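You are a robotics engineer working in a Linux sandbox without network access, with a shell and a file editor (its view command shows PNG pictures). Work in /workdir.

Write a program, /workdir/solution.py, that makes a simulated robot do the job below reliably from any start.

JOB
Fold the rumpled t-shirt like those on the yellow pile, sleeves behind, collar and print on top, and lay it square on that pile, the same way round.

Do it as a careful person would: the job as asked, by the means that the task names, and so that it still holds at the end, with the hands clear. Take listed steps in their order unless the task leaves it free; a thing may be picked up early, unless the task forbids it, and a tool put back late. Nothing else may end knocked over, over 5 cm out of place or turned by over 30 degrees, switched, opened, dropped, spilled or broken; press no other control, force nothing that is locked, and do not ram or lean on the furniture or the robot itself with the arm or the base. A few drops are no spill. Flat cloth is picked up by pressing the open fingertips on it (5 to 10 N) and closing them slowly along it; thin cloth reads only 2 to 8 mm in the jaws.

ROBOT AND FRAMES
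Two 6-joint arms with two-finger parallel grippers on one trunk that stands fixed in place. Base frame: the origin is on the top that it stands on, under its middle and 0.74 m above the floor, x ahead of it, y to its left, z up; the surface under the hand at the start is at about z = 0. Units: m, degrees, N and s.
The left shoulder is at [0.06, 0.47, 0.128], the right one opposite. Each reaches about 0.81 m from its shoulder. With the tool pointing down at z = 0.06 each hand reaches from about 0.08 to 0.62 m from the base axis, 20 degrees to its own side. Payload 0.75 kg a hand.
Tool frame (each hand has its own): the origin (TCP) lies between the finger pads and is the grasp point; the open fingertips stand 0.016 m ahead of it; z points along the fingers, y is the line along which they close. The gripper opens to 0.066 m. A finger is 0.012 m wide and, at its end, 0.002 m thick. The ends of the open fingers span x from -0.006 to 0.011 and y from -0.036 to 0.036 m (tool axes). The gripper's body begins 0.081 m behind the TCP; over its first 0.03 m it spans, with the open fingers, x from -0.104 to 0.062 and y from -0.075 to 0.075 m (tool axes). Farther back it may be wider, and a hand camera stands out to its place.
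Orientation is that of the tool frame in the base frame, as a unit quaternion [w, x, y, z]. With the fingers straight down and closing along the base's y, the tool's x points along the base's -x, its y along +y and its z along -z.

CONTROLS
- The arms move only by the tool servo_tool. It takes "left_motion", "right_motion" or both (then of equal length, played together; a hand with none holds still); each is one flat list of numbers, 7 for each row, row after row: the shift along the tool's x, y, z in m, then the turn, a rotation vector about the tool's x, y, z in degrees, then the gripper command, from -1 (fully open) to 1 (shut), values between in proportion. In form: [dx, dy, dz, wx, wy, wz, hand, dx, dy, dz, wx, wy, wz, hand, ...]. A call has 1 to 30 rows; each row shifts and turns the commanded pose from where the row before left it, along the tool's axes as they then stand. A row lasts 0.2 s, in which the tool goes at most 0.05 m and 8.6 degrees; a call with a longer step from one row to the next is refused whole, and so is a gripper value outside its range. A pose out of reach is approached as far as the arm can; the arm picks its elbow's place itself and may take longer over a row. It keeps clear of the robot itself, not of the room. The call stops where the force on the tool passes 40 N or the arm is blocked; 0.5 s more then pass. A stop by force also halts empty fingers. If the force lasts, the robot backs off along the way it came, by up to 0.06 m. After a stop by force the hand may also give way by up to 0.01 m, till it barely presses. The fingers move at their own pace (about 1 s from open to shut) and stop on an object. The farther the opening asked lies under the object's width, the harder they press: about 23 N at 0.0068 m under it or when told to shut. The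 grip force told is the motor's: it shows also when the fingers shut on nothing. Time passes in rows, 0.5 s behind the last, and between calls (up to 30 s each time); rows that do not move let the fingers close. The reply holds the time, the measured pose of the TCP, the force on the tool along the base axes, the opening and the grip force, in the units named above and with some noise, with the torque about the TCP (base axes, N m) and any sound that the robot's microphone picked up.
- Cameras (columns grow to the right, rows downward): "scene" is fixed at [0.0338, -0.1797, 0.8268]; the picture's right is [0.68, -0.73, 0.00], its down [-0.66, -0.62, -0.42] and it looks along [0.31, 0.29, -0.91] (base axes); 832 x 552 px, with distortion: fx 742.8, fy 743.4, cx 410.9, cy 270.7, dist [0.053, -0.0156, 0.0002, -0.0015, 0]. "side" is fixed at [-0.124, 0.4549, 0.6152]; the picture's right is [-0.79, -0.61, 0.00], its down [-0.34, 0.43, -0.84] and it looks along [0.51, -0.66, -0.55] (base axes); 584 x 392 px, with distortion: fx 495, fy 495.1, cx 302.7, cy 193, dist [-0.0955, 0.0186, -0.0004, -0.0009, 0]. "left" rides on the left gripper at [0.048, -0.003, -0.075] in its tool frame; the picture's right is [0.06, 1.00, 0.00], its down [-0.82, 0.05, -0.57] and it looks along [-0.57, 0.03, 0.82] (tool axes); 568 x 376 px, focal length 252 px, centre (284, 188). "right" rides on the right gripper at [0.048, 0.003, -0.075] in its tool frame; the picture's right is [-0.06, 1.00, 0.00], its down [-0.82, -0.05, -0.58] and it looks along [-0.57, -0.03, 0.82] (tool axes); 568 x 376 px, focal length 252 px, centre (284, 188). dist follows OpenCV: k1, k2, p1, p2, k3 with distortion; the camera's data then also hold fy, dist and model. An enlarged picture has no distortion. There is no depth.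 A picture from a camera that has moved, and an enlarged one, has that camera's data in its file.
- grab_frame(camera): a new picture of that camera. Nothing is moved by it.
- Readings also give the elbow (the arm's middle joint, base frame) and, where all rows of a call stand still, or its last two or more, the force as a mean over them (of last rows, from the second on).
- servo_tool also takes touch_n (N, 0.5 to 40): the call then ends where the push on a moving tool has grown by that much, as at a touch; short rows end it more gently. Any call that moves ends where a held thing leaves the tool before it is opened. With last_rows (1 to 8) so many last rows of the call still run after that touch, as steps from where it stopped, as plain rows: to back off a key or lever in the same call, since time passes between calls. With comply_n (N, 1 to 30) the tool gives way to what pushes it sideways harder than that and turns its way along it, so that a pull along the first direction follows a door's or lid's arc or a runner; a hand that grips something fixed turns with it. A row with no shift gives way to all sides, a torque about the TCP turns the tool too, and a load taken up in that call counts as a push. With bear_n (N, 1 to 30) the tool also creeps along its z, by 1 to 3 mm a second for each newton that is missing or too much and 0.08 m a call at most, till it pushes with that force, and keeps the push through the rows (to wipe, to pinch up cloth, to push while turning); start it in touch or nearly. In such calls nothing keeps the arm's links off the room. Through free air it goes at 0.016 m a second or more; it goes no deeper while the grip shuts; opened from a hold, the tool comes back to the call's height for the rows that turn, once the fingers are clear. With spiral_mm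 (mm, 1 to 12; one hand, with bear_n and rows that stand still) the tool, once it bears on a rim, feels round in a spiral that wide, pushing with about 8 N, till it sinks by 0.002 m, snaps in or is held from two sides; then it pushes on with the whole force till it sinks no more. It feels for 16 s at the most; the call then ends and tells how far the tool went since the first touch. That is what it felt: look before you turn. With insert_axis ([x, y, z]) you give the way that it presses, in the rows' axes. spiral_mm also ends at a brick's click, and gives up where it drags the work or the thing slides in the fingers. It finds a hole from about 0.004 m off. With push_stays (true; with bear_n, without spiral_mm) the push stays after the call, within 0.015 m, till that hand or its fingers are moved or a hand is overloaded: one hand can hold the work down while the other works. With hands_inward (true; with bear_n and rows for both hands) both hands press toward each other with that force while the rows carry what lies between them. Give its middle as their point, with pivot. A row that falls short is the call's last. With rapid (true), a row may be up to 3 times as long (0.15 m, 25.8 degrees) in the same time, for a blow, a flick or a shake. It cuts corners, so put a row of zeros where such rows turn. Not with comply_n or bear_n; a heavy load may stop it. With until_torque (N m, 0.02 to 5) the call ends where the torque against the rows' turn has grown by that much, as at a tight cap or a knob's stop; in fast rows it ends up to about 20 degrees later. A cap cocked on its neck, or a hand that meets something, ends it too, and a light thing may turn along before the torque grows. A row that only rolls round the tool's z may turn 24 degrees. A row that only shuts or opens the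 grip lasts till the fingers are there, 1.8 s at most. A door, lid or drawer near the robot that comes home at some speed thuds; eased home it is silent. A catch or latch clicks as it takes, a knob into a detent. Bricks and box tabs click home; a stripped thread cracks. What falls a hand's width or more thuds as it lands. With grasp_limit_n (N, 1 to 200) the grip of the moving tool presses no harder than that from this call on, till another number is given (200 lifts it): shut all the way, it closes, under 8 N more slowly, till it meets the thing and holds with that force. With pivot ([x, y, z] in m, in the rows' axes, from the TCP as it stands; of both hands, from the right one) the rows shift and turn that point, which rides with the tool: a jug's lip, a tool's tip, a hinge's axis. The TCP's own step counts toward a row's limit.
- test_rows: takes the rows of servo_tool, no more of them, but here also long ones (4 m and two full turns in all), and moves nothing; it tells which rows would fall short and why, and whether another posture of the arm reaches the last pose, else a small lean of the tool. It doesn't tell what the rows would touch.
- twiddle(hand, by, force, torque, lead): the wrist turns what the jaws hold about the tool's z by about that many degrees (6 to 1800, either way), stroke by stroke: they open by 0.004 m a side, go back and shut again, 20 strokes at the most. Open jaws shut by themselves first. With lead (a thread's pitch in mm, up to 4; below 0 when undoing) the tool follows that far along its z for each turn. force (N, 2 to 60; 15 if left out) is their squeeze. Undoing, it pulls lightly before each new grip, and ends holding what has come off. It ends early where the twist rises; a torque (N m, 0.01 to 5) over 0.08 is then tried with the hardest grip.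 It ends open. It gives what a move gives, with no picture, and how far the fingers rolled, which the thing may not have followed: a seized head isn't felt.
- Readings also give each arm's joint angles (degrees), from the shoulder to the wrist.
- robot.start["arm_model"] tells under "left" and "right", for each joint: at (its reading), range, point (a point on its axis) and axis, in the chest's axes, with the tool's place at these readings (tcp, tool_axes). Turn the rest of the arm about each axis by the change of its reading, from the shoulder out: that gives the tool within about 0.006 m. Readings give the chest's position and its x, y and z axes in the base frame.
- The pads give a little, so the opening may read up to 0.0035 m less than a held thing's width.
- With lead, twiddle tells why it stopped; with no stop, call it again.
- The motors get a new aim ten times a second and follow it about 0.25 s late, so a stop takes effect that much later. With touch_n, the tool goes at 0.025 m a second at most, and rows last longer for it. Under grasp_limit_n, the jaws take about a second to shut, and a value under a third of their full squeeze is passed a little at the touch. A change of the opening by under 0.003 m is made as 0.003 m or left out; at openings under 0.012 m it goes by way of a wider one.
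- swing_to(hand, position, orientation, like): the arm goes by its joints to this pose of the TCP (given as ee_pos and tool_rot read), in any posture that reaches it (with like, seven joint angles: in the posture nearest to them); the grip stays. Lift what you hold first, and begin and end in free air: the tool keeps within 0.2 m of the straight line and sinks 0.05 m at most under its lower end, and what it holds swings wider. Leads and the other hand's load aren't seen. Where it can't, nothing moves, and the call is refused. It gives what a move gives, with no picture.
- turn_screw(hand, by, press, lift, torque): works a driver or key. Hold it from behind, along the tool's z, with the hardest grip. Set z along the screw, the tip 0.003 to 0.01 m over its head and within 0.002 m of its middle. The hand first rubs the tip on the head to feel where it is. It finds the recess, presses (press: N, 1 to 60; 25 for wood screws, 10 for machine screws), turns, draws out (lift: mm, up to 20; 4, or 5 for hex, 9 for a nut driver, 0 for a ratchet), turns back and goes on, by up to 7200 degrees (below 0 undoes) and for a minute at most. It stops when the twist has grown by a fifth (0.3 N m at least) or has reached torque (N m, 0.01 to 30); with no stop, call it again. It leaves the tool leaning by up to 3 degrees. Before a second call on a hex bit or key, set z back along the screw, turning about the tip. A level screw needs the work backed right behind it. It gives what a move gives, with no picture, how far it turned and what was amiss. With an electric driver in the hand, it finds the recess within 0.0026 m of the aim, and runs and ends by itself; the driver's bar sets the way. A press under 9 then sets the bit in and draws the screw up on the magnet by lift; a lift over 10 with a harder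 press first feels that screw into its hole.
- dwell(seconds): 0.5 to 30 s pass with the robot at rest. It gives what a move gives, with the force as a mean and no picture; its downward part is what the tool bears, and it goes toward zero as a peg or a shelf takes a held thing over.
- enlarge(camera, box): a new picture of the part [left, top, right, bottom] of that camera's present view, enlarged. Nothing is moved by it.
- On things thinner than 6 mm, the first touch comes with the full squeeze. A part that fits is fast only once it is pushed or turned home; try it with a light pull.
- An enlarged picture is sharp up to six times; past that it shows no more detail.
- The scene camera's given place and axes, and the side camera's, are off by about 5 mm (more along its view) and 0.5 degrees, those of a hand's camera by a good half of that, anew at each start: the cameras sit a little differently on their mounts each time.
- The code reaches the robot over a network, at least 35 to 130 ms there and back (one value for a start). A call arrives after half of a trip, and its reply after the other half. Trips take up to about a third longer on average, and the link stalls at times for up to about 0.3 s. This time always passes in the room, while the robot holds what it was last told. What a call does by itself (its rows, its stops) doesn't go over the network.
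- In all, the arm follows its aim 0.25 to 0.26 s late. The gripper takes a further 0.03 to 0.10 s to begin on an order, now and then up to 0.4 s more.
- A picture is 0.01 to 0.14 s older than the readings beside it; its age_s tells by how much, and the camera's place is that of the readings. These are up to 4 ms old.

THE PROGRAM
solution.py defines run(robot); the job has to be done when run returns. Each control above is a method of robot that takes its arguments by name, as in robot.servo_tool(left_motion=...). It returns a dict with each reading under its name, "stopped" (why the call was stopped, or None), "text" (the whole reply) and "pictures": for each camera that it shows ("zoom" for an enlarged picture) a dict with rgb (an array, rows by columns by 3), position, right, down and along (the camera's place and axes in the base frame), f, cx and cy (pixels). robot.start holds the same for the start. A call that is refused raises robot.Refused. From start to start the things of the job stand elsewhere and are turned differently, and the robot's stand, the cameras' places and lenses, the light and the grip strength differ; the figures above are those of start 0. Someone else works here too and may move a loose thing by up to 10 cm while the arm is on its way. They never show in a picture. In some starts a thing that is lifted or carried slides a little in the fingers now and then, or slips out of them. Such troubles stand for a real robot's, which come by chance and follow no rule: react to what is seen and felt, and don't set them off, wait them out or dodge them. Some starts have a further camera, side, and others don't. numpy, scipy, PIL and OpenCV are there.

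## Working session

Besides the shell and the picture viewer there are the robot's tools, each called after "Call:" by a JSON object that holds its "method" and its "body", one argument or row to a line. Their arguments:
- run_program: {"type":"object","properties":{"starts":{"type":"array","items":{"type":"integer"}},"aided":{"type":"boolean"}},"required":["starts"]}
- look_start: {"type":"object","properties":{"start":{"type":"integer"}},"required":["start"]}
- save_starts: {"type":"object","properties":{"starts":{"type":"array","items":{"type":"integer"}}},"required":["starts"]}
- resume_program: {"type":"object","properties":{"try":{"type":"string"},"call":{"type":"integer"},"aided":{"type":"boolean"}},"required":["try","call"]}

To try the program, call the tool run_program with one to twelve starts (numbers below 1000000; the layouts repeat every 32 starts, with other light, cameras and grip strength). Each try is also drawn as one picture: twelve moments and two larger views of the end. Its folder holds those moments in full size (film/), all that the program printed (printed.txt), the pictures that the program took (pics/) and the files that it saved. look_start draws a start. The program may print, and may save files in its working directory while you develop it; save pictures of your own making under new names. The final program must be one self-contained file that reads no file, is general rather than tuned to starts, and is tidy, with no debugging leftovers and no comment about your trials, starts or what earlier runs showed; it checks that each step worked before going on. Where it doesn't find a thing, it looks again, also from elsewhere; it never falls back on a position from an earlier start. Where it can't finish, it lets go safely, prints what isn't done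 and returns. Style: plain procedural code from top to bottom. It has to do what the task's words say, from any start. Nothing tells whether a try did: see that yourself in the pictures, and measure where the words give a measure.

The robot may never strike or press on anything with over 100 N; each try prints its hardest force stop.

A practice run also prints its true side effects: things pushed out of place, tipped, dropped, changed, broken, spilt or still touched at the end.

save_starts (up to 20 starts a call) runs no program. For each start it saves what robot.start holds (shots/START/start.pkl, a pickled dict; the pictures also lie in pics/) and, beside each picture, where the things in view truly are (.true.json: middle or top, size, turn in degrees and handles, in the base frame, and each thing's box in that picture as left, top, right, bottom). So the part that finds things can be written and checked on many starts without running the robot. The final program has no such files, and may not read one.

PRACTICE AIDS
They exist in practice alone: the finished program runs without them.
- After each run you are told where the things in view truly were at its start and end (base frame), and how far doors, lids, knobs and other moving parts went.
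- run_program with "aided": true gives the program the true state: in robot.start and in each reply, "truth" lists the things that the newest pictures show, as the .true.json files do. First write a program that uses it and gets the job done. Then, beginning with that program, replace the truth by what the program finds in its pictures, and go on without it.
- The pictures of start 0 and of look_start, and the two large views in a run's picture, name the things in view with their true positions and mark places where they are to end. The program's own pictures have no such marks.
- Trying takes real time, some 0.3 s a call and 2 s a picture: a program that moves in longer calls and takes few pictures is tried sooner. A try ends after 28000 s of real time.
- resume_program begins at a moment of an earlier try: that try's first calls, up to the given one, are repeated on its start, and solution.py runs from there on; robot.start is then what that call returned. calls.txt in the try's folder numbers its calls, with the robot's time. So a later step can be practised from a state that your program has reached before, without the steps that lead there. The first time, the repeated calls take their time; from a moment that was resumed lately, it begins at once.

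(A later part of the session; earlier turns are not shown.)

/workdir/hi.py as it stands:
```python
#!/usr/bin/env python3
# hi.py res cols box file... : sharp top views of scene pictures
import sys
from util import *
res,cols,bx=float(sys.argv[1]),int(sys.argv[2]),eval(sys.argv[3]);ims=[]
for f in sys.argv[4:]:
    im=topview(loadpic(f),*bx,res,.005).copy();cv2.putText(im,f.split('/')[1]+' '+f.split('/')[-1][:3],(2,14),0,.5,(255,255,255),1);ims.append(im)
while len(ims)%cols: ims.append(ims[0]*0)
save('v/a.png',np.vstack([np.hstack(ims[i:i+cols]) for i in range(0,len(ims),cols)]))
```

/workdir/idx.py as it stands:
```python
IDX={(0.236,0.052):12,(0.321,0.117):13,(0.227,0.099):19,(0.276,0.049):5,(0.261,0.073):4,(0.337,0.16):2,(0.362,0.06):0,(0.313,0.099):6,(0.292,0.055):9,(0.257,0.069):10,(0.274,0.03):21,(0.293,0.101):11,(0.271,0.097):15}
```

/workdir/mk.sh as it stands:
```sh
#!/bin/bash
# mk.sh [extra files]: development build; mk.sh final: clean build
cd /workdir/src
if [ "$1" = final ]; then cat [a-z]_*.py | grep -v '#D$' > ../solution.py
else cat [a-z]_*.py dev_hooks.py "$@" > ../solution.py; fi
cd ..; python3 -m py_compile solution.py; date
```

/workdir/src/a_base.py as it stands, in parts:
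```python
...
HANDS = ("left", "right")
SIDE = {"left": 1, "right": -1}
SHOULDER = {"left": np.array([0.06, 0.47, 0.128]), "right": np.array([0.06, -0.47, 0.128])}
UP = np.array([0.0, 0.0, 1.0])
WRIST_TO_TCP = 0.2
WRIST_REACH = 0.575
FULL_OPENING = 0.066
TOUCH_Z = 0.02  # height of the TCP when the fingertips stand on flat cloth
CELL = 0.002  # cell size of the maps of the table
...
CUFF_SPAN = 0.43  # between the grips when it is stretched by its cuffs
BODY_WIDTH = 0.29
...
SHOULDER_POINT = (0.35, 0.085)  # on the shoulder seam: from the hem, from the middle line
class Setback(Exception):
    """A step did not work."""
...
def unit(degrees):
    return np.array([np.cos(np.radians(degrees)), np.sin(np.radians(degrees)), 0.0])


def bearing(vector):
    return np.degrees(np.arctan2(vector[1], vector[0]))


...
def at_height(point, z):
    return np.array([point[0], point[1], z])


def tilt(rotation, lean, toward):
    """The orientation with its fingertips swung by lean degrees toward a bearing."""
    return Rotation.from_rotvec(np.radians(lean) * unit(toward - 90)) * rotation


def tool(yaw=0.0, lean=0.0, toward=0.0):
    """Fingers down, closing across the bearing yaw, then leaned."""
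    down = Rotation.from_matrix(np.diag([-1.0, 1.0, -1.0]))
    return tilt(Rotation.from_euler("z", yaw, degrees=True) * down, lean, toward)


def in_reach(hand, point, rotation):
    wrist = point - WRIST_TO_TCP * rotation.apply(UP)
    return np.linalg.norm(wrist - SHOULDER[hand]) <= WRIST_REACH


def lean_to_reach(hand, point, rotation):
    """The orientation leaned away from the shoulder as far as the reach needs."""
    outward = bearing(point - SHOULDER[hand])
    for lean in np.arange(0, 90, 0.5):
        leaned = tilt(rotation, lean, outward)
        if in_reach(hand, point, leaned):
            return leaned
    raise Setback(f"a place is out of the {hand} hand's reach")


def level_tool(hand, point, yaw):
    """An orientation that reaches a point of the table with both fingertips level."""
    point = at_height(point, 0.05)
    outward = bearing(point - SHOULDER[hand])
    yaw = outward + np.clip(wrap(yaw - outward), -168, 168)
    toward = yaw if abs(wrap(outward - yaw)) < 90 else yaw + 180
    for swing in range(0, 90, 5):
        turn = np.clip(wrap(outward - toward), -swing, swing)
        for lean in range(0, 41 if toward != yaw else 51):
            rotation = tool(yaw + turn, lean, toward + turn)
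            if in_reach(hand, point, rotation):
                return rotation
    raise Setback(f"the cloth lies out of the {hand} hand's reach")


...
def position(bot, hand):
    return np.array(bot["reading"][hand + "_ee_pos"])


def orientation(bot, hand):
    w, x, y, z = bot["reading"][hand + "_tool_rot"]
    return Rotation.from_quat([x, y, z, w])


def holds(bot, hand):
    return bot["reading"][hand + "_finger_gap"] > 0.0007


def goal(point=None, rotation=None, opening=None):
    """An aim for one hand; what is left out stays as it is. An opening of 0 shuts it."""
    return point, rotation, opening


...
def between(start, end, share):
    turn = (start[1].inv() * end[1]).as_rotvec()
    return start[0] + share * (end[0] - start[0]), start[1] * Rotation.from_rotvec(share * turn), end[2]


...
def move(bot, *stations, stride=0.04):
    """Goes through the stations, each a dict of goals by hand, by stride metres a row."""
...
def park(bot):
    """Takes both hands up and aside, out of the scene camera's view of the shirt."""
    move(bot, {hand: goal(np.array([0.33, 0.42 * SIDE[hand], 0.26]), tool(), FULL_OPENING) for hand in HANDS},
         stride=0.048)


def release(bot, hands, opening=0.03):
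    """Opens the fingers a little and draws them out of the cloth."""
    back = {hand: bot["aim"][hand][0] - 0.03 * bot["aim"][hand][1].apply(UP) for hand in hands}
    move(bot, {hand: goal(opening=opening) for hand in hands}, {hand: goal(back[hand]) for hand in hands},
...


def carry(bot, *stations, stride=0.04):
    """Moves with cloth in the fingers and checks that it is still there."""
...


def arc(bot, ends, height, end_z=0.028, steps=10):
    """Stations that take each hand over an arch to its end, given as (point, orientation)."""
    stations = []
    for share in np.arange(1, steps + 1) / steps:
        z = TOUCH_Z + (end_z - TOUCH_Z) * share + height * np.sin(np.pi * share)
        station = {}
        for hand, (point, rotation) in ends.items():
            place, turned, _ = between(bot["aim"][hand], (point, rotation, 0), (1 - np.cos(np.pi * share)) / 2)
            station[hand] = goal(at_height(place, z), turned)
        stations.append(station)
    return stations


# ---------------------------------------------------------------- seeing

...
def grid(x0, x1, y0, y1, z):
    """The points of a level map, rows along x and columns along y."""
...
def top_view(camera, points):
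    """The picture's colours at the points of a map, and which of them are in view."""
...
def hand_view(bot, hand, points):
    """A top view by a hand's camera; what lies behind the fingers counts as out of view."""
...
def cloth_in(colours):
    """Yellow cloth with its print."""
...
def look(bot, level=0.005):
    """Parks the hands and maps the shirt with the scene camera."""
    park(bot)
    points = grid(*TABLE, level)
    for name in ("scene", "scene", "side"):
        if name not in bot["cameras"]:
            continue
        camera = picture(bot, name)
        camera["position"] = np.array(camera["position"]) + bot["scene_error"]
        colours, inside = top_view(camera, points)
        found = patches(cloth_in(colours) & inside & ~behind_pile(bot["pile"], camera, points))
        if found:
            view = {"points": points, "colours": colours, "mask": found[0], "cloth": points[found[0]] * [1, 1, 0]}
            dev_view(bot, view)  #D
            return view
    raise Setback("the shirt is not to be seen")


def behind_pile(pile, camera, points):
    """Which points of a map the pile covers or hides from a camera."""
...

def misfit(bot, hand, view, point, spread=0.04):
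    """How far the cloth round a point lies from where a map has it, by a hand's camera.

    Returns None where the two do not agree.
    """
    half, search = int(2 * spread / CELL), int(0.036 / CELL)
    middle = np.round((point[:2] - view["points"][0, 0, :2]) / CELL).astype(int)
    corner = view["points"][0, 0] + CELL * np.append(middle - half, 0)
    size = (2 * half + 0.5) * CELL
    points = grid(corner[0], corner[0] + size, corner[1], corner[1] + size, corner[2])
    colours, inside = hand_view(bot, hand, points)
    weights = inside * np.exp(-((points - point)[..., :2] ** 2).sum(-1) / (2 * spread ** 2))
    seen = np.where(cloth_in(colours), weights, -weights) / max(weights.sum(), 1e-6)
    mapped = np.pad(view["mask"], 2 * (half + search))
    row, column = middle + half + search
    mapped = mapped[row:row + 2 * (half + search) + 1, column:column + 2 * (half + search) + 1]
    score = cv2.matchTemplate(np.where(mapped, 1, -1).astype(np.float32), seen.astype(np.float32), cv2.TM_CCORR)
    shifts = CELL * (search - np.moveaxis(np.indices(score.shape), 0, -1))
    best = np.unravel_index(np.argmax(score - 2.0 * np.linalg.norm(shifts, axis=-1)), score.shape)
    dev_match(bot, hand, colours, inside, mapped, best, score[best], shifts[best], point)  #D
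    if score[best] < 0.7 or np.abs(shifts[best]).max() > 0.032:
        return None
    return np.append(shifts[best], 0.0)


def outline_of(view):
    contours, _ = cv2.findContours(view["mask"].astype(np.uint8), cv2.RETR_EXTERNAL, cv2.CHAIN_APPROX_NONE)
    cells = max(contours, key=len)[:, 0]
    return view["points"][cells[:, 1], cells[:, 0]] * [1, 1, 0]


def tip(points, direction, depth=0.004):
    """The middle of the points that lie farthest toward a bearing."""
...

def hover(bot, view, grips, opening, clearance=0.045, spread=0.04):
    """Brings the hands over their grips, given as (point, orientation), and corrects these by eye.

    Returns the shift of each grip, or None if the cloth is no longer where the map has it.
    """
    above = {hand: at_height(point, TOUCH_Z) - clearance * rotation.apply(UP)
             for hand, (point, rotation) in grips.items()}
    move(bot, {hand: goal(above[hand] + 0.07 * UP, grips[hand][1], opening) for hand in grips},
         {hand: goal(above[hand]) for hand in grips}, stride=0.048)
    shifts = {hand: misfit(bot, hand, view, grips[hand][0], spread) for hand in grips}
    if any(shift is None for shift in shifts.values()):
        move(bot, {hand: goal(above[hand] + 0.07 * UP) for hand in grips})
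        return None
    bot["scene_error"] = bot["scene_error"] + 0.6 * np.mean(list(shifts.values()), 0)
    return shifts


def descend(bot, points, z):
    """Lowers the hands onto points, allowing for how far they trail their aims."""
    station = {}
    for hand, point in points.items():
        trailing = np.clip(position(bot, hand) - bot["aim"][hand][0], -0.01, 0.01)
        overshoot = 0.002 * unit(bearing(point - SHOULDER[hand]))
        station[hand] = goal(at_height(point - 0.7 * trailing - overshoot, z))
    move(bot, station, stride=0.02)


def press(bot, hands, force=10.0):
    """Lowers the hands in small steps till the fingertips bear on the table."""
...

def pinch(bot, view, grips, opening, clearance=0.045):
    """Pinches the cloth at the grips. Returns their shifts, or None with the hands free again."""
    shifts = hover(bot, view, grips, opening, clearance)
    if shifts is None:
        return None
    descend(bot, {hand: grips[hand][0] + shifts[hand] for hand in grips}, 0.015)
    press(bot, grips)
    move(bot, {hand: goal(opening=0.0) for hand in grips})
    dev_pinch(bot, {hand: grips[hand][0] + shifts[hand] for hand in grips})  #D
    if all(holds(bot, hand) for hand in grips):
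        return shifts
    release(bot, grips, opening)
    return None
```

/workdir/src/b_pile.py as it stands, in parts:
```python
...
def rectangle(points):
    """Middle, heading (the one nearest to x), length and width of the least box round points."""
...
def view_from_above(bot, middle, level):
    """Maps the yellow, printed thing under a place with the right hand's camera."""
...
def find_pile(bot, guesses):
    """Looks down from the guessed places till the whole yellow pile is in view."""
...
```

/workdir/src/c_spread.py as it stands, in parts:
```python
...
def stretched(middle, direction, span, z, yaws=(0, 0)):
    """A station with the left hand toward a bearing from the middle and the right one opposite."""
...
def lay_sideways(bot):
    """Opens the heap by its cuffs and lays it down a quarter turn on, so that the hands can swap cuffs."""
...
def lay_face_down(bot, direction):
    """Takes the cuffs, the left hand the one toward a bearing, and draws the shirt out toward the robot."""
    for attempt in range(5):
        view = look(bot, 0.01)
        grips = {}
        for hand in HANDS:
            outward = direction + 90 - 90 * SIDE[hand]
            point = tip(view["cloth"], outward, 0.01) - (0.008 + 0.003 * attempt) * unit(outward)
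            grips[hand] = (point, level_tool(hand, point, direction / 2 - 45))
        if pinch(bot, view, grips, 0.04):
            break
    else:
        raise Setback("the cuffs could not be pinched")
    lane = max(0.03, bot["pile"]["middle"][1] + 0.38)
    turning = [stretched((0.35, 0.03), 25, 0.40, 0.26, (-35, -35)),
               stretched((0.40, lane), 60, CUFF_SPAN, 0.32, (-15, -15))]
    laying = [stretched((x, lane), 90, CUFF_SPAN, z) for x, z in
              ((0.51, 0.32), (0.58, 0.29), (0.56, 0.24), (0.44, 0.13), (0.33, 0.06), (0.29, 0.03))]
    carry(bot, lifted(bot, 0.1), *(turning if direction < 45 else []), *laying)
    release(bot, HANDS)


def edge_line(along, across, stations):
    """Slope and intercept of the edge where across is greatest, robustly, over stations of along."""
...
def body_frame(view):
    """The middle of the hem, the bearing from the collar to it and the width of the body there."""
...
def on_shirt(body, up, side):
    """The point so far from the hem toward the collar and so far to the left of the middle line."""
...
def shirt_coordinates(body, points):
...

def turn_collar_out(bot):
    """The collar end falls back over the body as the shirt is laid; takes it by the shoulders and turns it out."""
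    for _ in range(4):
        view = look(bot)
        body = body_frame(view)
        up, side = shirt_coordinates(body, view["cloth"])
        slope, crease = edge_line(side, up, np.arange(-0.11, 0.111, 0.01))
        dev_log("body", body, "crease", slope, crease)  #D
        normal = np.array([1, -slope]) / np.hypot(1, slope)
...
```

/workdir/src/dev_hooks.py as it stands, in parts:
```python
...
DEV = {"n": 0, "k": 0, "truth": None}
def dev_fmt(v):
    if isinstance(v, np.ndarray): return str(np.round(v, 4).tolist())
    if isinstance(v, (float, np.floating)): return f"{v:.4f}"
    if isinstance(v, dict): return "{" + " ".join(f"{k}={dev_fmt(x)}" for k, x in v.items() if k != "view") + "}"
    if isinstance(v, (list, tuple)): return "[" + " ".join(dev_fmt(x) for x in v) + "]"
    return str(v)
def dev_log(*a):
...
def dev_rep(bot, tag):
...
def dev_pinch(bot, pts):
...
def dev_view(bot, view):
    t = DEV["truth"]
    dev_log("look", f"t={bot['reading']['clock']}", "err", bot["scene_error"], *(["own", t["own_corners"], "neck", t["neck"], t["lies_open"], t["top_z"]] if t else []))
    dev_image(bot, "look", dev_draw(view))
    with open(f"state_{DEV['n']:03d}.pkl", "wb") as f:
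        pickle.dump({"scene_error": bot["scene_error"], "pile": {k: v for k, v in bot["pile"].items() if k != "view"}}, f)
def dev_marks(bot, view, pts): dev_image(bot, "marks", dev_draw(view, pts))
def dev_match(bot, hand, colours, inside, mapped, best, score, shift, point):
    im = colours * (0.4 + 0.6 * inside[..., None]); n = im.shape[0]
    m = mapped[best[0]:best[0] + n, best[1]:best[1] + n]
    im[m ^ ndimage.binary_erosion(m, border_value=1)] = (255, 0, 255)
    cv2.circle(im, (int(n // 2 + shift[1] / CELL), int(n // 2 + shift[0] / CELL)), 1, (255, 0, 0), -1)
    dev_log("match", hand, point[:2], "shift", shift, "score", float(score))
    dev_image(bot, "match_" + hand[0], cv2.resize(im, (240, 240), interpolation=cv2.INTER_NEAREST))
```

View /workdir/v/a.png

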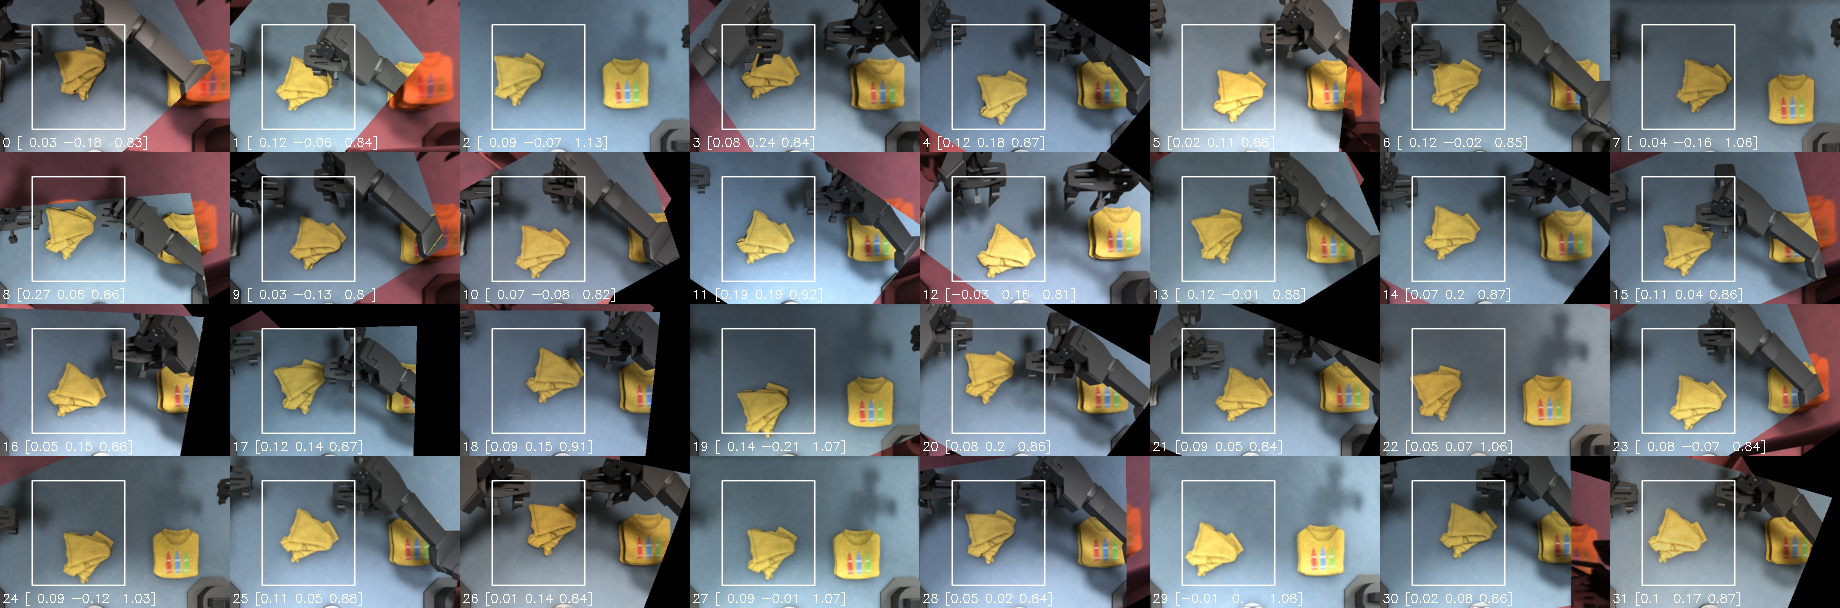

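```bash
cd /workdir; cat > t7.py <<'EOF'
import re,glob,numpy as np,sys
for d in sorted(glob.glob(f'runs/{sys.argv[1]}_*')):
    L=open(d+'/log.txt').read().split('\n');err=None;M=[];es=None
    for l in L:
        if ' look ' in l:
            err=np.array(eval(re.search(r'err (\[.*?\])',l)[1]))[:2];own=np.array(re.findall(r'-?\d\.\d+',l.split('own')[1])[:12],float).reshape(4,3)
        if ' body ' in l and es is None: es=own[:2,:2].mean(0)-(np.array(eval(re.search(r'hem=(\[.*?\])',l)[1]))[:2]-err)
        if ' match ' in l: M.append((l.split()[2],err+eval(re.search(r'shift (\[.*?\])',l)[1])))
    if es is None: continue
    f=lambda v:'(%3d,%3d)'%tuple(np.round(v*1000))
    print(d[-7:],'scene',f(es),'L',*[f(v-es) for h,v in M if h=='left'],' R',*[f(v-es) for h,v in M if h=='right'])
EOF
python3 t7.py 022
```

```text
_start1 scene (  2,  2) L ( 16,-14) ( 12,-18) ( 13,-11)  R (  8, -4) (  4,  2) (  5,  1)
start14 scene ( -4, 15) L ( 10, 11) (  1,  7) (  5,  9)  R (  0, -1) ( -3,  5) ( -5,  3)
start22 scene ( -9, -5) L (  7, -3) (  2, -5) ( -4, -4)  R (  1, -7) (  6, -1) (  2,  0)
start27 scene (  5, -1) L (  5, -1) (  5, -6) ( -1, -1)  R (  5,-12) (  3,-12) ( -1,-11)
_start3 scene ( -3, 11) L (  7, -7) (  4,-14) (  0,-11)  R (  1,  1) (  4,  4) (  0,  5)
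start30 scene (-34,  8) L ( 20,-10) ( 23,-14) ( 16,-10)  R ( 18,-14) ( 19,-12) ( 14,-10)
start34 scene ( -5,  2) L (  9, -4) (  4, -6) (  5, -4)  R ( -3,-20) ( 10, -2) (  1, -6)
start45 scene (-20,  5) L ( 10, -5) (  6, -8) ( 10, -7)  R (  4,-11) ( 24,  0) ( 26, -7)
_start7 scene (  6, 12) L ( -6,-16) ( -1, -7) ( -1,-16)  R ( -2,  2) (-15, -1) (-19,  4)
_start8 scene ( -8, 19) L ( 12,-13) ( 39, -5) ( 48, -2) ( 48, -2) ( 48, -2) ( 40, -4) ( 43,-22)  R (  2,-23) ( -3,-23) (  0,-22) (  0,-22) (  0,-22) ( -2,-22) ( 39,-26)
```

```bash
cd /workdir; sc(){ ls runs/$1/pics/*_scene.png | sed -n "$2p"; }; ./hi.py .0011 4 '(.08,.58,-.2,.31)' $(sc 022_start30 3) $(sc 022_start30 4) $(sc 022_start45 3) $(sc 022_start45 4); grep look runs/022_start{30,45}/log.txt | cut -c1-260
```

```text
runs/022_start30/log.txt:#4 look t=3.7 err [0.0, 0.0, 0.0] own [[0.4230 0.0560 0.0020] [0.3650 0.1260 0.0150] [0.2930 0.1490 0.0110] [0.3490 -0.0540 0.0010]] neck [0.2330 0.1040 0.0150] 0.2400 0.0600
runs/022_start30/log.txt:#17 look t=24.9 err [-0.009, -0.0024, 0.0] own [[0.4860 0.1280 0.0090] [0.2290 0.1350 0.0020] [0.1400 -0.0090 0.0010] [0.5400 0.0430 0.0020]] neck [0.3390 0.0030 0.0020] 0.5300 0.0410
runs/022_start30/log.txt:#30 look t=46.4 err [-0.0114, -0.0042, 0.0] own [[0.5090 0.2140 0.0020] [0.5020 -0.0740 0.0010] [0.3050 -0.1610 0.0130] [0.2670 0.2640 0.0060]] neck [0.3730 0.0510 0.0060] 0.6500 0.0300
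runs/022_start45/log.txt:#6 look t=4.5 err [0.0, 0.0, 0.0] own [[0.3940 0.1720 0.0020] [0.3060 0.1970 0.0150] [0.2340 0.1750 0.0110] [0.3940 0.0390 0.0010]] neck [0.2090 0.1050 0.0150] 0.2400 0.0600
runs/022_start45/log.txt:#19 look t=29.4 err [-0.0078, -0.0018, 0.0] own [[0.5010 0.1450 0.0020] [0.2310 0.1410 0.0020] [0.1280 0.0090 0.0010] [0.5380 0.0280 0.0020]] neck [0.3310 0.0030 0.0020] 0.5300 0.0390
runs/022_start45/log.txt:#32 look t=53.8 err [-0.006, -0.0006, 0.0] own [[0.4720 0.1950 0.0020] [0.4680 -0.0960 0.0020] [0.2750 -0.1530 0.0010] [0.2610 0.2560 0.0110]] neck [0.3440 0.0420 0.0060] 0.6300 0.0360
```

View /workdir/v/a.png

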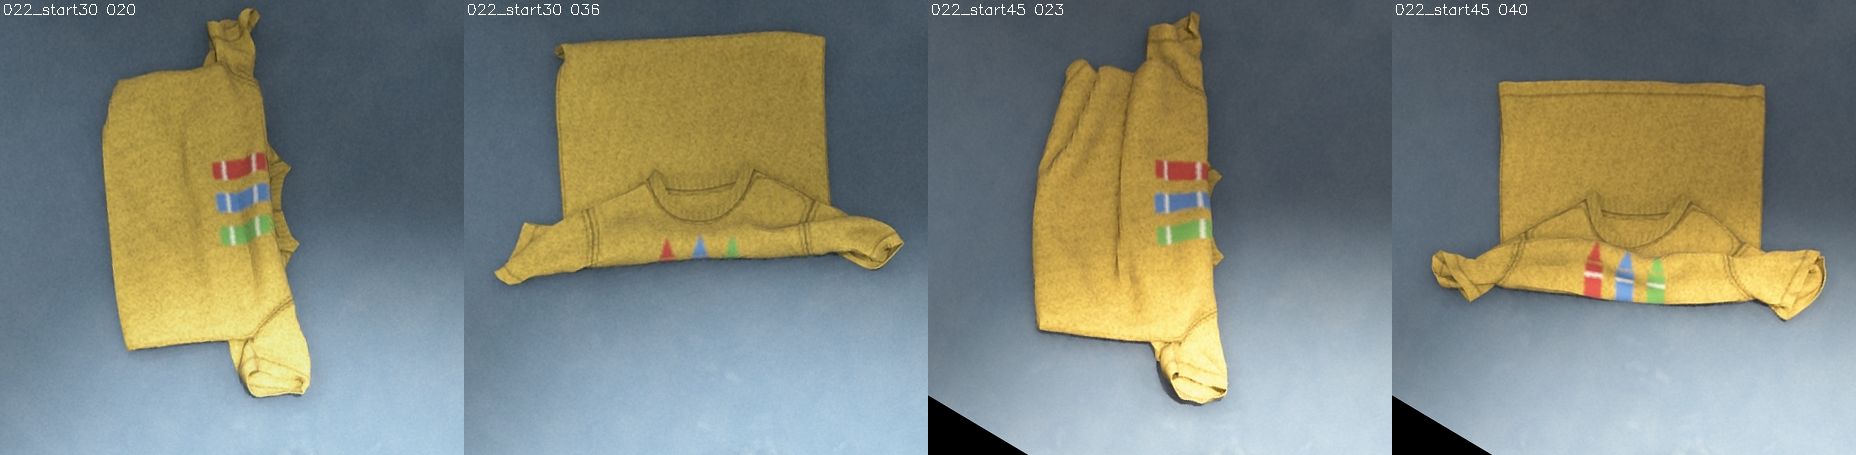

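```bash
cd /workdir; ./hi.py .0011 4 '(.12,.6,-.2,.3)' $(ls runs/013_start9/pics/*_scene.png | tail -4); grep -A1 -E '^\[(s|h)[lr]' runs/013_start9/log.txt | grep own
```

```text
    own [[0.201, -0.144, 0.004], [0.169, 0.106, 0.018], [0.462, 0.039, 0.027], [0.462, -0.155, 0.011]] neck [0.543, 0.052, 0.002] open 0.78 top 0.031
    own [[0.201, -0.144, 0.003], [0.178, 0.075, 0.014], [0.462, 0.04, 0.027], [0.462, -0.155, 0.011]] neck [0.543, 0.052, 0.002] open 0.76 top 0.031
    own [[0.194, -0.114, 0.019], [0.178, 0.075, 0.014], [0.461, 0.04, 0.027], [0.435, 0.023, 0.016]] neck [0.543, 0.052, 0.002] open 0.63 top 0.033
    own [[0.191, -0.066, 0.017], [0.176, 0.071, 0.013], [0.462, 0.036, 0.026], [0.435, 0.021, 0.015]] neck [0.543, 0.052, 0.002] open 0.62 top 0.033
```

View /workdir/v/a.png

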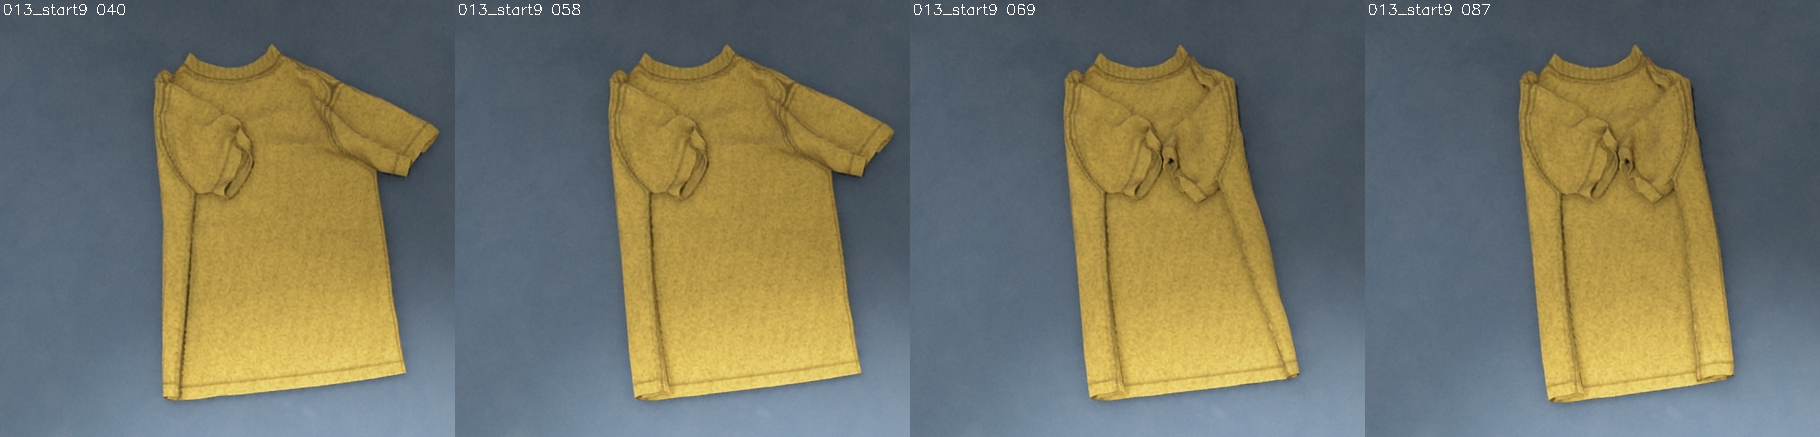

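```bash
cd /workdir/src; python3 - <<'EOF'
import re
s=open('a_base.py').read()
def rep(a,b):
    global s
    assert s.count(a)==1,(s.count(a),a); s=s.replace(a,b)
rep('''def in_reach(hand, point, rotation):
    wrist = point - WRIST_TO_TCP * rotation.apply(UP)
    return np.linalg.norm(wrist - SHOULDER[hand]) <= WRIST_REACH
''','''def in_reach(hand, point, rotation):
    """The arm is stretched to its last centimetres only once leaning the tool gains little more."""
    axis = rotation.apply(UP)
    stretch = np.interp(np.degrees(np.arccos(np.clip(-axis[2], -1, 1))), (50, 75), WRIST_REACH)
    return np.linalg.norm(point - WRIST_TO_TCP * axis - SHOULDER[hand]) <= stretch
''')
rep("WRIST_REACH = 0.575","WRIST_REACH = (0.575, 0.6)  # from the shoulder: at ease, at a stretch")
rep('''    for lean in np.arange(0, 90, 0.5):
        leaned''','''    for lean in np.arange(0, 110, 0.5):
        leaned''')
rep('''def level_tool(hand, point, yaw):''','''def level_tool(hand, point, yaw, least_lean=0):''')
rep("for lean in range(0, 41","for lean in range(least_lean, 41")
rep('''        camera["position"] = np.array(camera["position"]) + bot["scene_error"]
''','')
rep("~behind_pile(bot[\"pile\"], camera, points))","~behind_pile(bot[\"pile\"], camera, points + bot[\"offset\"][\"right\"]))")
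a=s.index('def misfit');b=s.index('def outline_of')
s=s[:a]+'''def find_offset(bot, hand, view, point, expected, spread=0.04):
    """Where a hand's camera sees the cloth round a point of a map, as an offset from the map.

    Returns None where the two do not agree near the expected offset.
    """
    half, search = int(2 * spread / CELL), int(0.036 / CELL)
    middle = np.round((point[:2] - view["points"][0, 0, :2]) / CELL).astype(int)
    corner = view["points"][0, 0] + CELL * np.append(middle - half, 0) + expected
    size = (2 * half + 0.5) * CELL
    points = grid(corner[0], corner[0] + size, corner[1], corner[1] + size, corner[2])
    colours, inside = hand_view(bot, hand, points)
    weights = inside * np.exp(-((points - point - expected)[..., :2] ** 2).sum(-1) / (2 * spread ** 2))
    seen = np.where(cloth_in(colours), weights, -weights) / max(weights.sum(), 1e-6)
    mapped = np.pad(view["mask"], 2 * (half + search))
    row, column = middle + half + search
    mapped = mapped[row:row + 2 * (half + search) + 1, column:column + 2 * (half + search) + 1]
    score = cv2.matchTemplate(np.where(mapped, 1, -1).astype(np.float32), seen.astype(np.float32), cv2.TM_CCORR)
    shifts = CELL * (search - np.moveaxis(np.indices(score.shape), 0, -1))
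    best = np.unravel_index(np.argmax(score - 2.0 * np.linalg.norm(shifts, axis=-1)), score.shape)
    dev_match(bot, hand, colours, inside, mapped, best, score[best], shifts[best], point, expected)  #D
    if score[best] < 0.7 or np.abs(shifts[best]).max() > 0.032:
        return None
    return expected + np.append(shifts[best], 0.0)


'''+s[b:]
a=s.index('def hover');b=s.index('def descend')
s=s[:a]+'''def hover(bot, view, grips, clearance=0.045, spread=0.04):
    """Brings the open hands over their grips, given as (point of the map, orientation), and looks again.

    Returns each hand's offset from the map there, or None if the cloth is no longer where the map has it.
    """
    above = {hand: at_height(point + bot["offset"][hand], TOUCH_Z) - clearance * rotation.apply(UP)
             for hand, (point, rotation) in grips.items()}
    move(bot, {hand: goal(above[hand] + 0.07 * UP, grips[hand][1], FULL_OPENING) for hand in grips},
         {hand: goal(above[hand]) for hand in grips}, stride=0.048)
    offsets = {hand: find_offset(bot, hand, view, grips[hand][0], bot["offset"][hand], spread) for hand in grips}
    if any(offset is None for offset in offsets.values()):
        move(bot, {hand: goal(above[hand] + 0.07 * UP) for hand in grips})
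        return None
    return offsets


'''+s[b:]
rep('''def descend(bot, points, z):
    """Lowers the hands onto points, allowing for how far they trail their aims."""
''','''def descend(bot, points, z, opening):
    """Lowers the hands onto points, allowing for how far they trail their aims."""
    move(bot, {hand: goal(opening=opening) for hand in points})
''')
a=s.index('def pinch')
s=s[:a]+'''def pinch(bot, view, grips, opening, clearance=0.045):
    """Pinches the cloth at the grips and tells whether all hands have it; if not, they are free again."""
    offsets = hover(bot, view, grips, clearance)
    if offsets is None:
        return False
    for hand, offset in offsets.items():
        bot["looks"][hand] += 1
        bot["offset"][hand] += (offset - bot["offset"][hand]) / min(bot["looks"][hand], 2)
    descend(bot, {hand: grips[hand][0] + offsets[hand] for hand in grips}, 0.015, opening)
    press(bot, grips)
    move(bot, {hand: goal(opening=0.0) for hand in grips})
    dev_pinch(bot, {hand: grips[hand][0] + offsets[hand] for hand in grips})  #D
    if all(holds(bot, hand) for hand in grips):
        return True
    release(bot, grips, opening)
    return False


'''
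rep('''def arc(bot, ends, height, end_z=0.028, steps=10):
    """Stations that take each hand over an arch to its end, given as (point, orientation)."""
    stations = []''','''def fold_over(bot, ends, height, end_z=0.028, steps=10):
    """Carries the cloth over an arch to each hand's end, given as (point of the map, orientation), and lets go."""
    stations = []''')
rep('''between(bot["aim"][hand], (point, rotation, 0), (1 - np.cos(np.pi * share)) / 2)''','''between(bot["aim"][hand], (point + bot["offset"][hand], rotation, 0),
                                       (1 - np.cos(np.pi * share)) / 2)''')
rep('''        stations.append(station)
    return stations
''','''        stations.append(station)
    carry(bot, *stations, stride=0.03)
    dev_rep(bot, "folded")  #D
    release(bot, ends, 0.022)
''')
rep('''view = {"points": points, "colours": colours, "mask": found[0], "cloth": points[found[0]] * [1, 1, 0]}''','''view = {"points": points, "colours": colours, "mask": found[0], "cloth": points[found[0]] * [1, 1, 0],
                    "camera": camera}''')
open('a_base.py','w').write(s)

s=open('c_spread.py').read()
rep("((0.51, 0.32), (0.58, 0.29), (0.56, 0.24), (0.44, 0.13), (0.33, 0.06), (0.29, 0.03))]","((0.59, 0.345), (0.585, 0.30), (0.555, 0.24), (0.45, 0.135), (0.35, 0.06), (0.31, 0.03))]")
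rep("stretched((0.40, lane), 60, CUFF_SPAN, 0.32, (-15, -15))]","stretched((0.40, lane), 65, CUFF_SPAN, 0.345, (-15, -15)),\n               stretched((0.48, lane), 90, CUFF_SPAN, 0.345)]")
a=s.index('def turn_collar_out')
s=s[:a]+'''def shoulder_seam(view, body, side):
    """How far from the hem the turned-back collar end lies on the body: the first dark line across it."""
    up, across = shirt_coordinates(body, view["cloth"])
    crease = up[np.abs(across - side) < 0.01].max()
    ups, sides = np.arange(crease - 0.15, crease - 0.02, 0.001), np.arange(-0.022, 0.023, 0.0015)
    darkness = np.zeros(len(ups))
    for slope in np.arange(0.1, 0.81, 0.07):
        points = on_shirt(body, (ups[:, None] + slope * sides)[..., None], side + np.sign(side) * sides[:, None])
        shade = np.log(top_view(view["camera"], points + 0.006 * UP)[0][..., :2].sum(-1) + 10)
        ridges = np.sort(ndimage.gaussian_filter1d(shade, 3, axis=0) - shade, axis=1)
        darkness = np.maximum(darkness, ridges[:, 5:-5].mean(1))
    if darkness.max() < 0.015:
        raise Setback("the collar is not to be seen")
    return ups[np.argmax(darkness > np.clip(0.25 * darkness.max(), 0.012, 0.02))] + 0.003


def turn_collar_out(bot):
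    """The collar end falls back over the body as the shirt is laid; takes it by the shoulders and turns it out."""
    for _ in range(4):
        view = look(bot)
        body = body_frame(view)
        grips, ends = {}, {}
        for hand in HANDS:
            side, yaw = SHOULDER_POINT[1] * SIDE[hand], body["heading"] + 85 * SIDE[hand]
            point = on_shirt(body, shoulder_seam(view, body, side) + 0.007, side)
            end = on_shirt(body, SHOULDER_POINT[0] + 0.008, side)
            grips[hand], ends[hand] = (point, level_tool(hand, point, yaw)), (end, level_tool(hand, end, yaw))
        dev_log("body", body)  #D
        dev_marks(bot, view, [grips[hand][0] for hand in HANDS])  #D
        offsets = hover(bot, view, grips, spread=0.06)
        if offsets:
            break
    else:
        raise Setback("the shoulders could not be found")
    points = {hand: grips[hand][0] + (offsets[hand] + bot["offset"][hand]) / 2 for hand in HANDS}
    # The fingers are shut a little lower each time, so that they catch the top layer without the body.
    descend(bot, points, 0.022, 0.034)
    empty = list(HANDS)
    for _ in range(7):
        move(bot, {hand: goal(opening=0.0) for hand in empty})
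        dev_pinch(bot, {hand: points[hand] for hand in empty})  #D
        empty = [hand for hand in empty if not holds(bot, hand)]
        if not empty:
            break
        move(bot, {hand: goal(opening=0.034) for hand in empty})
        move(bot, {hand: goal(bot["aim"][hand][0] - 0.003 * UP) for hand in empty})
    else:
        raise Setback("the shoulders could not be pinched")
    fold_over(bot, ends, 0.075)


'''
open('c_spread.py','w').write(s)

s=open('dev_hooks.py').read()
rep('"err", bot["scene_error"]','"err", bot["offset"]')
rep('{"scene_error": bot["scene_error"], "pile": {k: v for k, v in bot["pile"].items() if k != "view"}}','{k: ({a: b for a, b in v.items() if a != "view"} if k == "pile" else v) for k, v in bot.items() if k not in ("robot", "reading")}')
rep("score, shift, point):","score, shift, point, expected):")
rep('"shift", shift, "score"','"shift", shift, "total", shift + expected[:2], "score"')
rep('if k != "view") + "}"','if k not in ("view", "camera")) + "}"')
s+='''
IDX=''' + open('../idx.py').read()[4:] + '''
def dev_layout(bot):
    t = [t for t in bot["robot"].start["truth"] if t["name"] == "yellow t-shirt"][0]["centre"]
    return IDX[min(IDX, key=lambda k: np.hypot(k[0] - t[0], k[1] - t[1]))]
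'''
open('dev_hooks.py','w').write(s)
EOF
cat > d_fold.py <<'EOF'
# ---------------------------------------------------------------- folding

def follow(body, old, new):
    """The body's frame moved along with the part of the outline that two maps share."""
    nearness = np.exp(-0.5 * (ndimage.distance_transform_edt(~(new["mask"] ^ ndimage.binary_erosion(new["mask"]))) / 2) ** 2)
    nearness = np.pad(nearness, 60).astype(np.float32)
    outline, best = outline_of(old) - body["hem"], (-1, None, None)
    for turn in sorted(np.arange(-20, 20.1, 1.0), key=abs):
        turned = Rotation.from_euler("z", turn, degrees=True).apply(outline) + body["hem"]
        cells = np.round((turned - new["points"][0, 0])[:, :2] / CELL).astype(int)
        corner = cells.min(0)
        stamp = np.zeros(np.ptp(cells, axis=0) + 1, np.float32)
        stamp[tuple((cells - corner).T)] = 1 / len(cells)
        _, score, _, (column, row) = cv2.minMaxLoc(cv2.matchTemplate(nearness, stamp, cv2.TM_CCORR))
        if score > best[0] + 0.01:
            best = (score, turn, CELL * np.append(np.array([row, column]) - 60 - corner, 0))
    dev_log("follow", *best)  #D
    if best[0] < 0.3:
        raise Setback("the shirt has lost its shape")
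    return {**body, "hem": body["hem"] + best[2], "heading": body["heading"] + best[1]}


def flat_shirt(bot):
    """Checks that the shirt lies flat and face down; returns the map and the body's frame."""
    view = look(bot)
    body = body_frame(view)
    up, side = shirt_coordinates(body, view["cloth"])
    body["length"] = up[np.abs(side) < 0.08].max()
    dev_log("flat", body, side.min(), side.max())  #D
    return view, body


def fold_hem_corner(bot, hand, view, body, attempt):
    up, side = shirt_coordinates(body, view["cloth"])
    corner = np.argmax(SIDE[hand] * side - 1.5 * up)
    grip_up, grip_side = up[corner] + 0.014, SIDE[hand] * side[corner] - 0.002 - 0.003 * attempt
    point = on_shirt(body, grip_up, SIDE[hand] * grip_side)
    if not pinch(bot, view, {hand: (point, level_tool(hand, point, body["heading"]))}, 0.026):
        return False
    end = on_shirt(body, 0.014, SIDE[hand] * (HEM_WIDTH + 0.015 - BODY_WIDTH / 2))
    fold_over(bot, {hand: (end, tool(body["heading"], 25, body["heading"] + 90 * SIDE[hand]))}, 0.04, steps=8)
    return True


def fold_sleeve(bot, hand, view, body, attempt):
    outward = body["heading"] + 90 * SIDE[hand]
    point = tip(view["cloth"], outward, 0.012) - (0.002 + 0.004 * attempt) * unit(outward)
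    if not pinch(bot, view, {hand: (point, level_tool(hand, point, body["heading"]))}, 0.026):
        return False
    up, side = shirt_coordinates(body, point)
    end = on_shirt(body, min(up, 0.29), SIDE[hand] * (CHEST_WIDTH + 0.015) - side)
    fold_over(bot, {hand: (end, tool(body["heading"]))}, 0.08, end_z=0.032)
    return True


HEM_WIDTH = 0.155
CHEST_WIDTH = 0.168


def fold_sides(bot, view, body):
    """Folds the hem's corners and then the sleeves in over the back."""
    for fold in ORDER:
        for hand in HANDS:
            for attempt in range(4):
                done = fold(bot, hand, view, body, attempt)
                old, view = view, look(bot)
                body = follow(body, old, view)
                if done:
                    break
            else:
                raise Setback("a side could not be pinched")
    up, side = shirt_coordinates(body, view["cloth"])  #D
    dev_log("strip", *[[side[np.abs(up - u) < 0.005].max(), side[np.abs(up - u) < 0.005].min()] for u in (0.02, 0.1, 0.2, 0.3)], up.min(), up.max())  #D
    return view, body


ORDER = (fold_hem_corner, fold_sleeve)


def fold_in_half(bot, view, body):
    """Takes the hem in both hands and lays it on the shoulders."""
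    for attempt in range(4):
        up, side = shirt_coordinates(body, view["cloth"])
        grips, ends = {}, {}
        for hand in HANDS:
            across = SIDE[hand] * ((SIDE[hand] * side[up < 0.03]).max() - 0.02)
            point = on_shirt(body, up[np.abs(side - across) < 0.008].min() - 0.002 + 0.003 * attempt, across)
            yaw = body["heading"] + 88 * SIDE[hand]
            grips[hand] = (point, level_tool(hand, point, yaw, 22))
            ends[hand] = (on_shirt(body, 0.325, across), tilt(tool(yaw, 22, yaw + 180), 15, body["heading"]))
        if pinch(bot, view, grips, 0.032):
            fold_over(bot, ends, 0.12, end_z=0.04, steps=14)
            return
        old, view = view, look(bot)
        body = follow(body, old, view)
    raise Setback("the hem could not be pinched")


EOF
cat > e_lay.py <<'EOF'
# ---------------------------------------------------------------- laying it on the pile

def measure_pile(bot):
    """Finds the pile again and looks closely at its two near corners."""
    pile = find_pile(bot, [bot["pile"]["middle"], *PILE_GUESSES])
    seen, corners = {}, {}
    for hand in HANDS:
        seen[hand] = (pile["middle"] - pile["length"] / 2 * unit(pile["heading"])
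                      + SIDE[hand] * pile["width"] / 2 * unit(pile["heading"] + 90))
        above = at_height(seen[hand] + [0.03, -0.01 * SIDE[hand], 0], pile["top"] + 0.06)
        outward = above - SHOULDER["right"]
        above[:2] += max(0.17 - np.hypot(*outward[:2]), 0) * unit(bearing(outward))[:2]
        move(bot, {"right": goal(above + 0.05 * UP, tool(0, 15, 180))}, {"right": goal(above)})
        offset = find_offset(bot, "right", pile["view"], seen[hand], np.zeros(3))
        if offset is None:
            raise Setback("the pile's corners are not to be seen")
        corners[hand] = seen[hand] + offset
    move(bot, {"right": goal(above + 0.1 * UP)})
    edge = corners["left"] - corners["right"]
    heading = bearing(edge) - 90
    middle = (corners["left"] + corners["right"]) / 2 + pile["length"] / 2 * unit(heading)
    bot["pile"] = {**pile, "middle": middle, "heading": heading, "width": np.linalg.norm(edge)}
    dev_log("pile fine", bot["pile"], "top est", 0.385 - 0.325 * np.linalg.norm(edge) / pile["width"])  #D


def take_by_the_fold(bot):
    """Pinches the two far corners of the folded shirt; returns the bearing of its fold's normal."""
    for attempt in range(4):
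        view = look(bot, 0.012)
        box = rectangle(view["cloth"])
        out = (view["cloth"] - box["middle"]) @ unit(box["heading"])
        side = (view["cloth"] - box["middle"]) @ unit(box["heading"] + 90)
        slope, end = edge_line(side, out, np.arange(-0.06, 0.061, 0.01))
        heading = box["heading"] - np.degrees(np.arctan(slope))
        grips = {}
        for hand, yaw, lean in (("left", -90, 40), ("right", -88, 30)):
            across = SIDE[hand] * ((SIDE[hand] * side[np.abs(out - end + 0.02) < 0.012]).max() - 0.014)
            point = (box["middle"] + (end + slope * across - 0.006 - 0.003 * attempt) * unit(box["heading"])
                     + across * unit(box["heading"] + 90))
            grips[hand] = (point, level_tool(hand, point, heading + yaw, lean))
        dev_log("packet", box, heading)  #D
        dev_marks(bot, view, [grips[hand][0] for hand in HANDS])  #D
        if pinch(bot, view, grips, 0.04, clearance=0.055):
            return grips["left"][0] - grips["right"][0]
    raise Setback("the folded shirt could not be pinched")


def lay_on_pile(bot):
    """Lifts the folded shirt by its fold and draws it onto the pile from the far side, print up."""
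    line = take_by_the_fold(bot)
    pile, span = bot["pile"], np.linalg.norm(line)
    apart = bot["offset"]["left"] - bot["offset"]["right"]

    def hold(left, heading, leans):
        return {"left": goal(left, tool(heading - 90, leans[0], heading - 90)),
                "right": goal(left - apart + span * unit(heading - 90), tool(heading - 88, leans[1], heading + 90))}

    start, heading = bot["aim"]["left"][0], bearing(line) - 90
    carry(bot, *[hold(at_height(start, z) - back * unit(heading), heading, (40, 30))
                 for back, z in ((0.005, 0.08), (0.04, 0.16), (0.06, 0.24), (0.04, 0.30))], stride=0.025)
    corner = (pile["middle"] + apart - (pile["length"] / 2 - 0.02) * unit(pile["heading"])
              + span / 2 * unit(pile["heading"] + 90))
    stations = []
    for beyond, height in ((0.2, 0.23), (0.195, 0.19), (0.15, 0.155), (0.10, 0.12), (0.06, 0.09), (0.025, 0.055), (0, 0.03)):
        # Where the left arm falls short, the shirt comes in at a slant and is swung straight on the way.
        for slant in np.arange(0, 60, 0.5):
            left = at_height(corner + beyond * unit(pile["heading"] + slant), pile["top"] + height)
            if np.linalg.norm(left - SHOULDER["left"]) < 0.795:
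                break
        dev_log("station", left, slant)  #D
        stations.append(hold(left, pile["heading"] + slant / 2, (45, 10)))
    carry(bot, stations[0], stride=0.025)
    dev_rep(bot, "over")  #D
    carry(bot, *stations[1:], stride=0.02)
    dev_rep(bot, "laid")  #D
    release(bot, HANDS)


EOF
cat > z_run.py <<'EOF'
PILE_GUESSES = [np.array([x, y, 0]) for x, y in ((0.29, -0.32), (0.4, -0.25), (0.3, -0.45))]


def begin(robot):
    bot = {"robot": robot, "reading": robot.start, "cameras": list(robot.start["pictures"]),
           "offset": {hand: np.zeros(3) for hand in HANDS}, "looks": {hand: 0 for hand in HANDS}}
    bot["aim"] = {hand: (position(bot, hand), orientation(bot, hand), FULL_OPENING) for hand in HANDS}
    return bot


def run(robot):
    global ORDER
    bot = begin(robot)
    if dev_layout(bot) in (3, 14, 27): ORDER = ORDER[::-1]
    bot["pile"] = find_pile(bot, PILE_GUESSES)
    lay_sideways(bot)
    lay_face_down(bot, 0)
    turn_collar_out(bot)
    view, body = flat_shirt(bot)
    view, body = fold_sides(bot, view, body)
    fold_in_half(bot, view, body)
    park(bot)
    measure_pile(bot)
    lay_on_pile(bot)
    park(bot)
    view_from_above(bot, bot["pile"]["view"]["cloth"].mean(0), 0.075)
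    dev_log("END", DEV["truth"])
EOF
cd ..; ./mk.sh
```

```text
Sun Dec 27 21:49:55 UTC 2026
```

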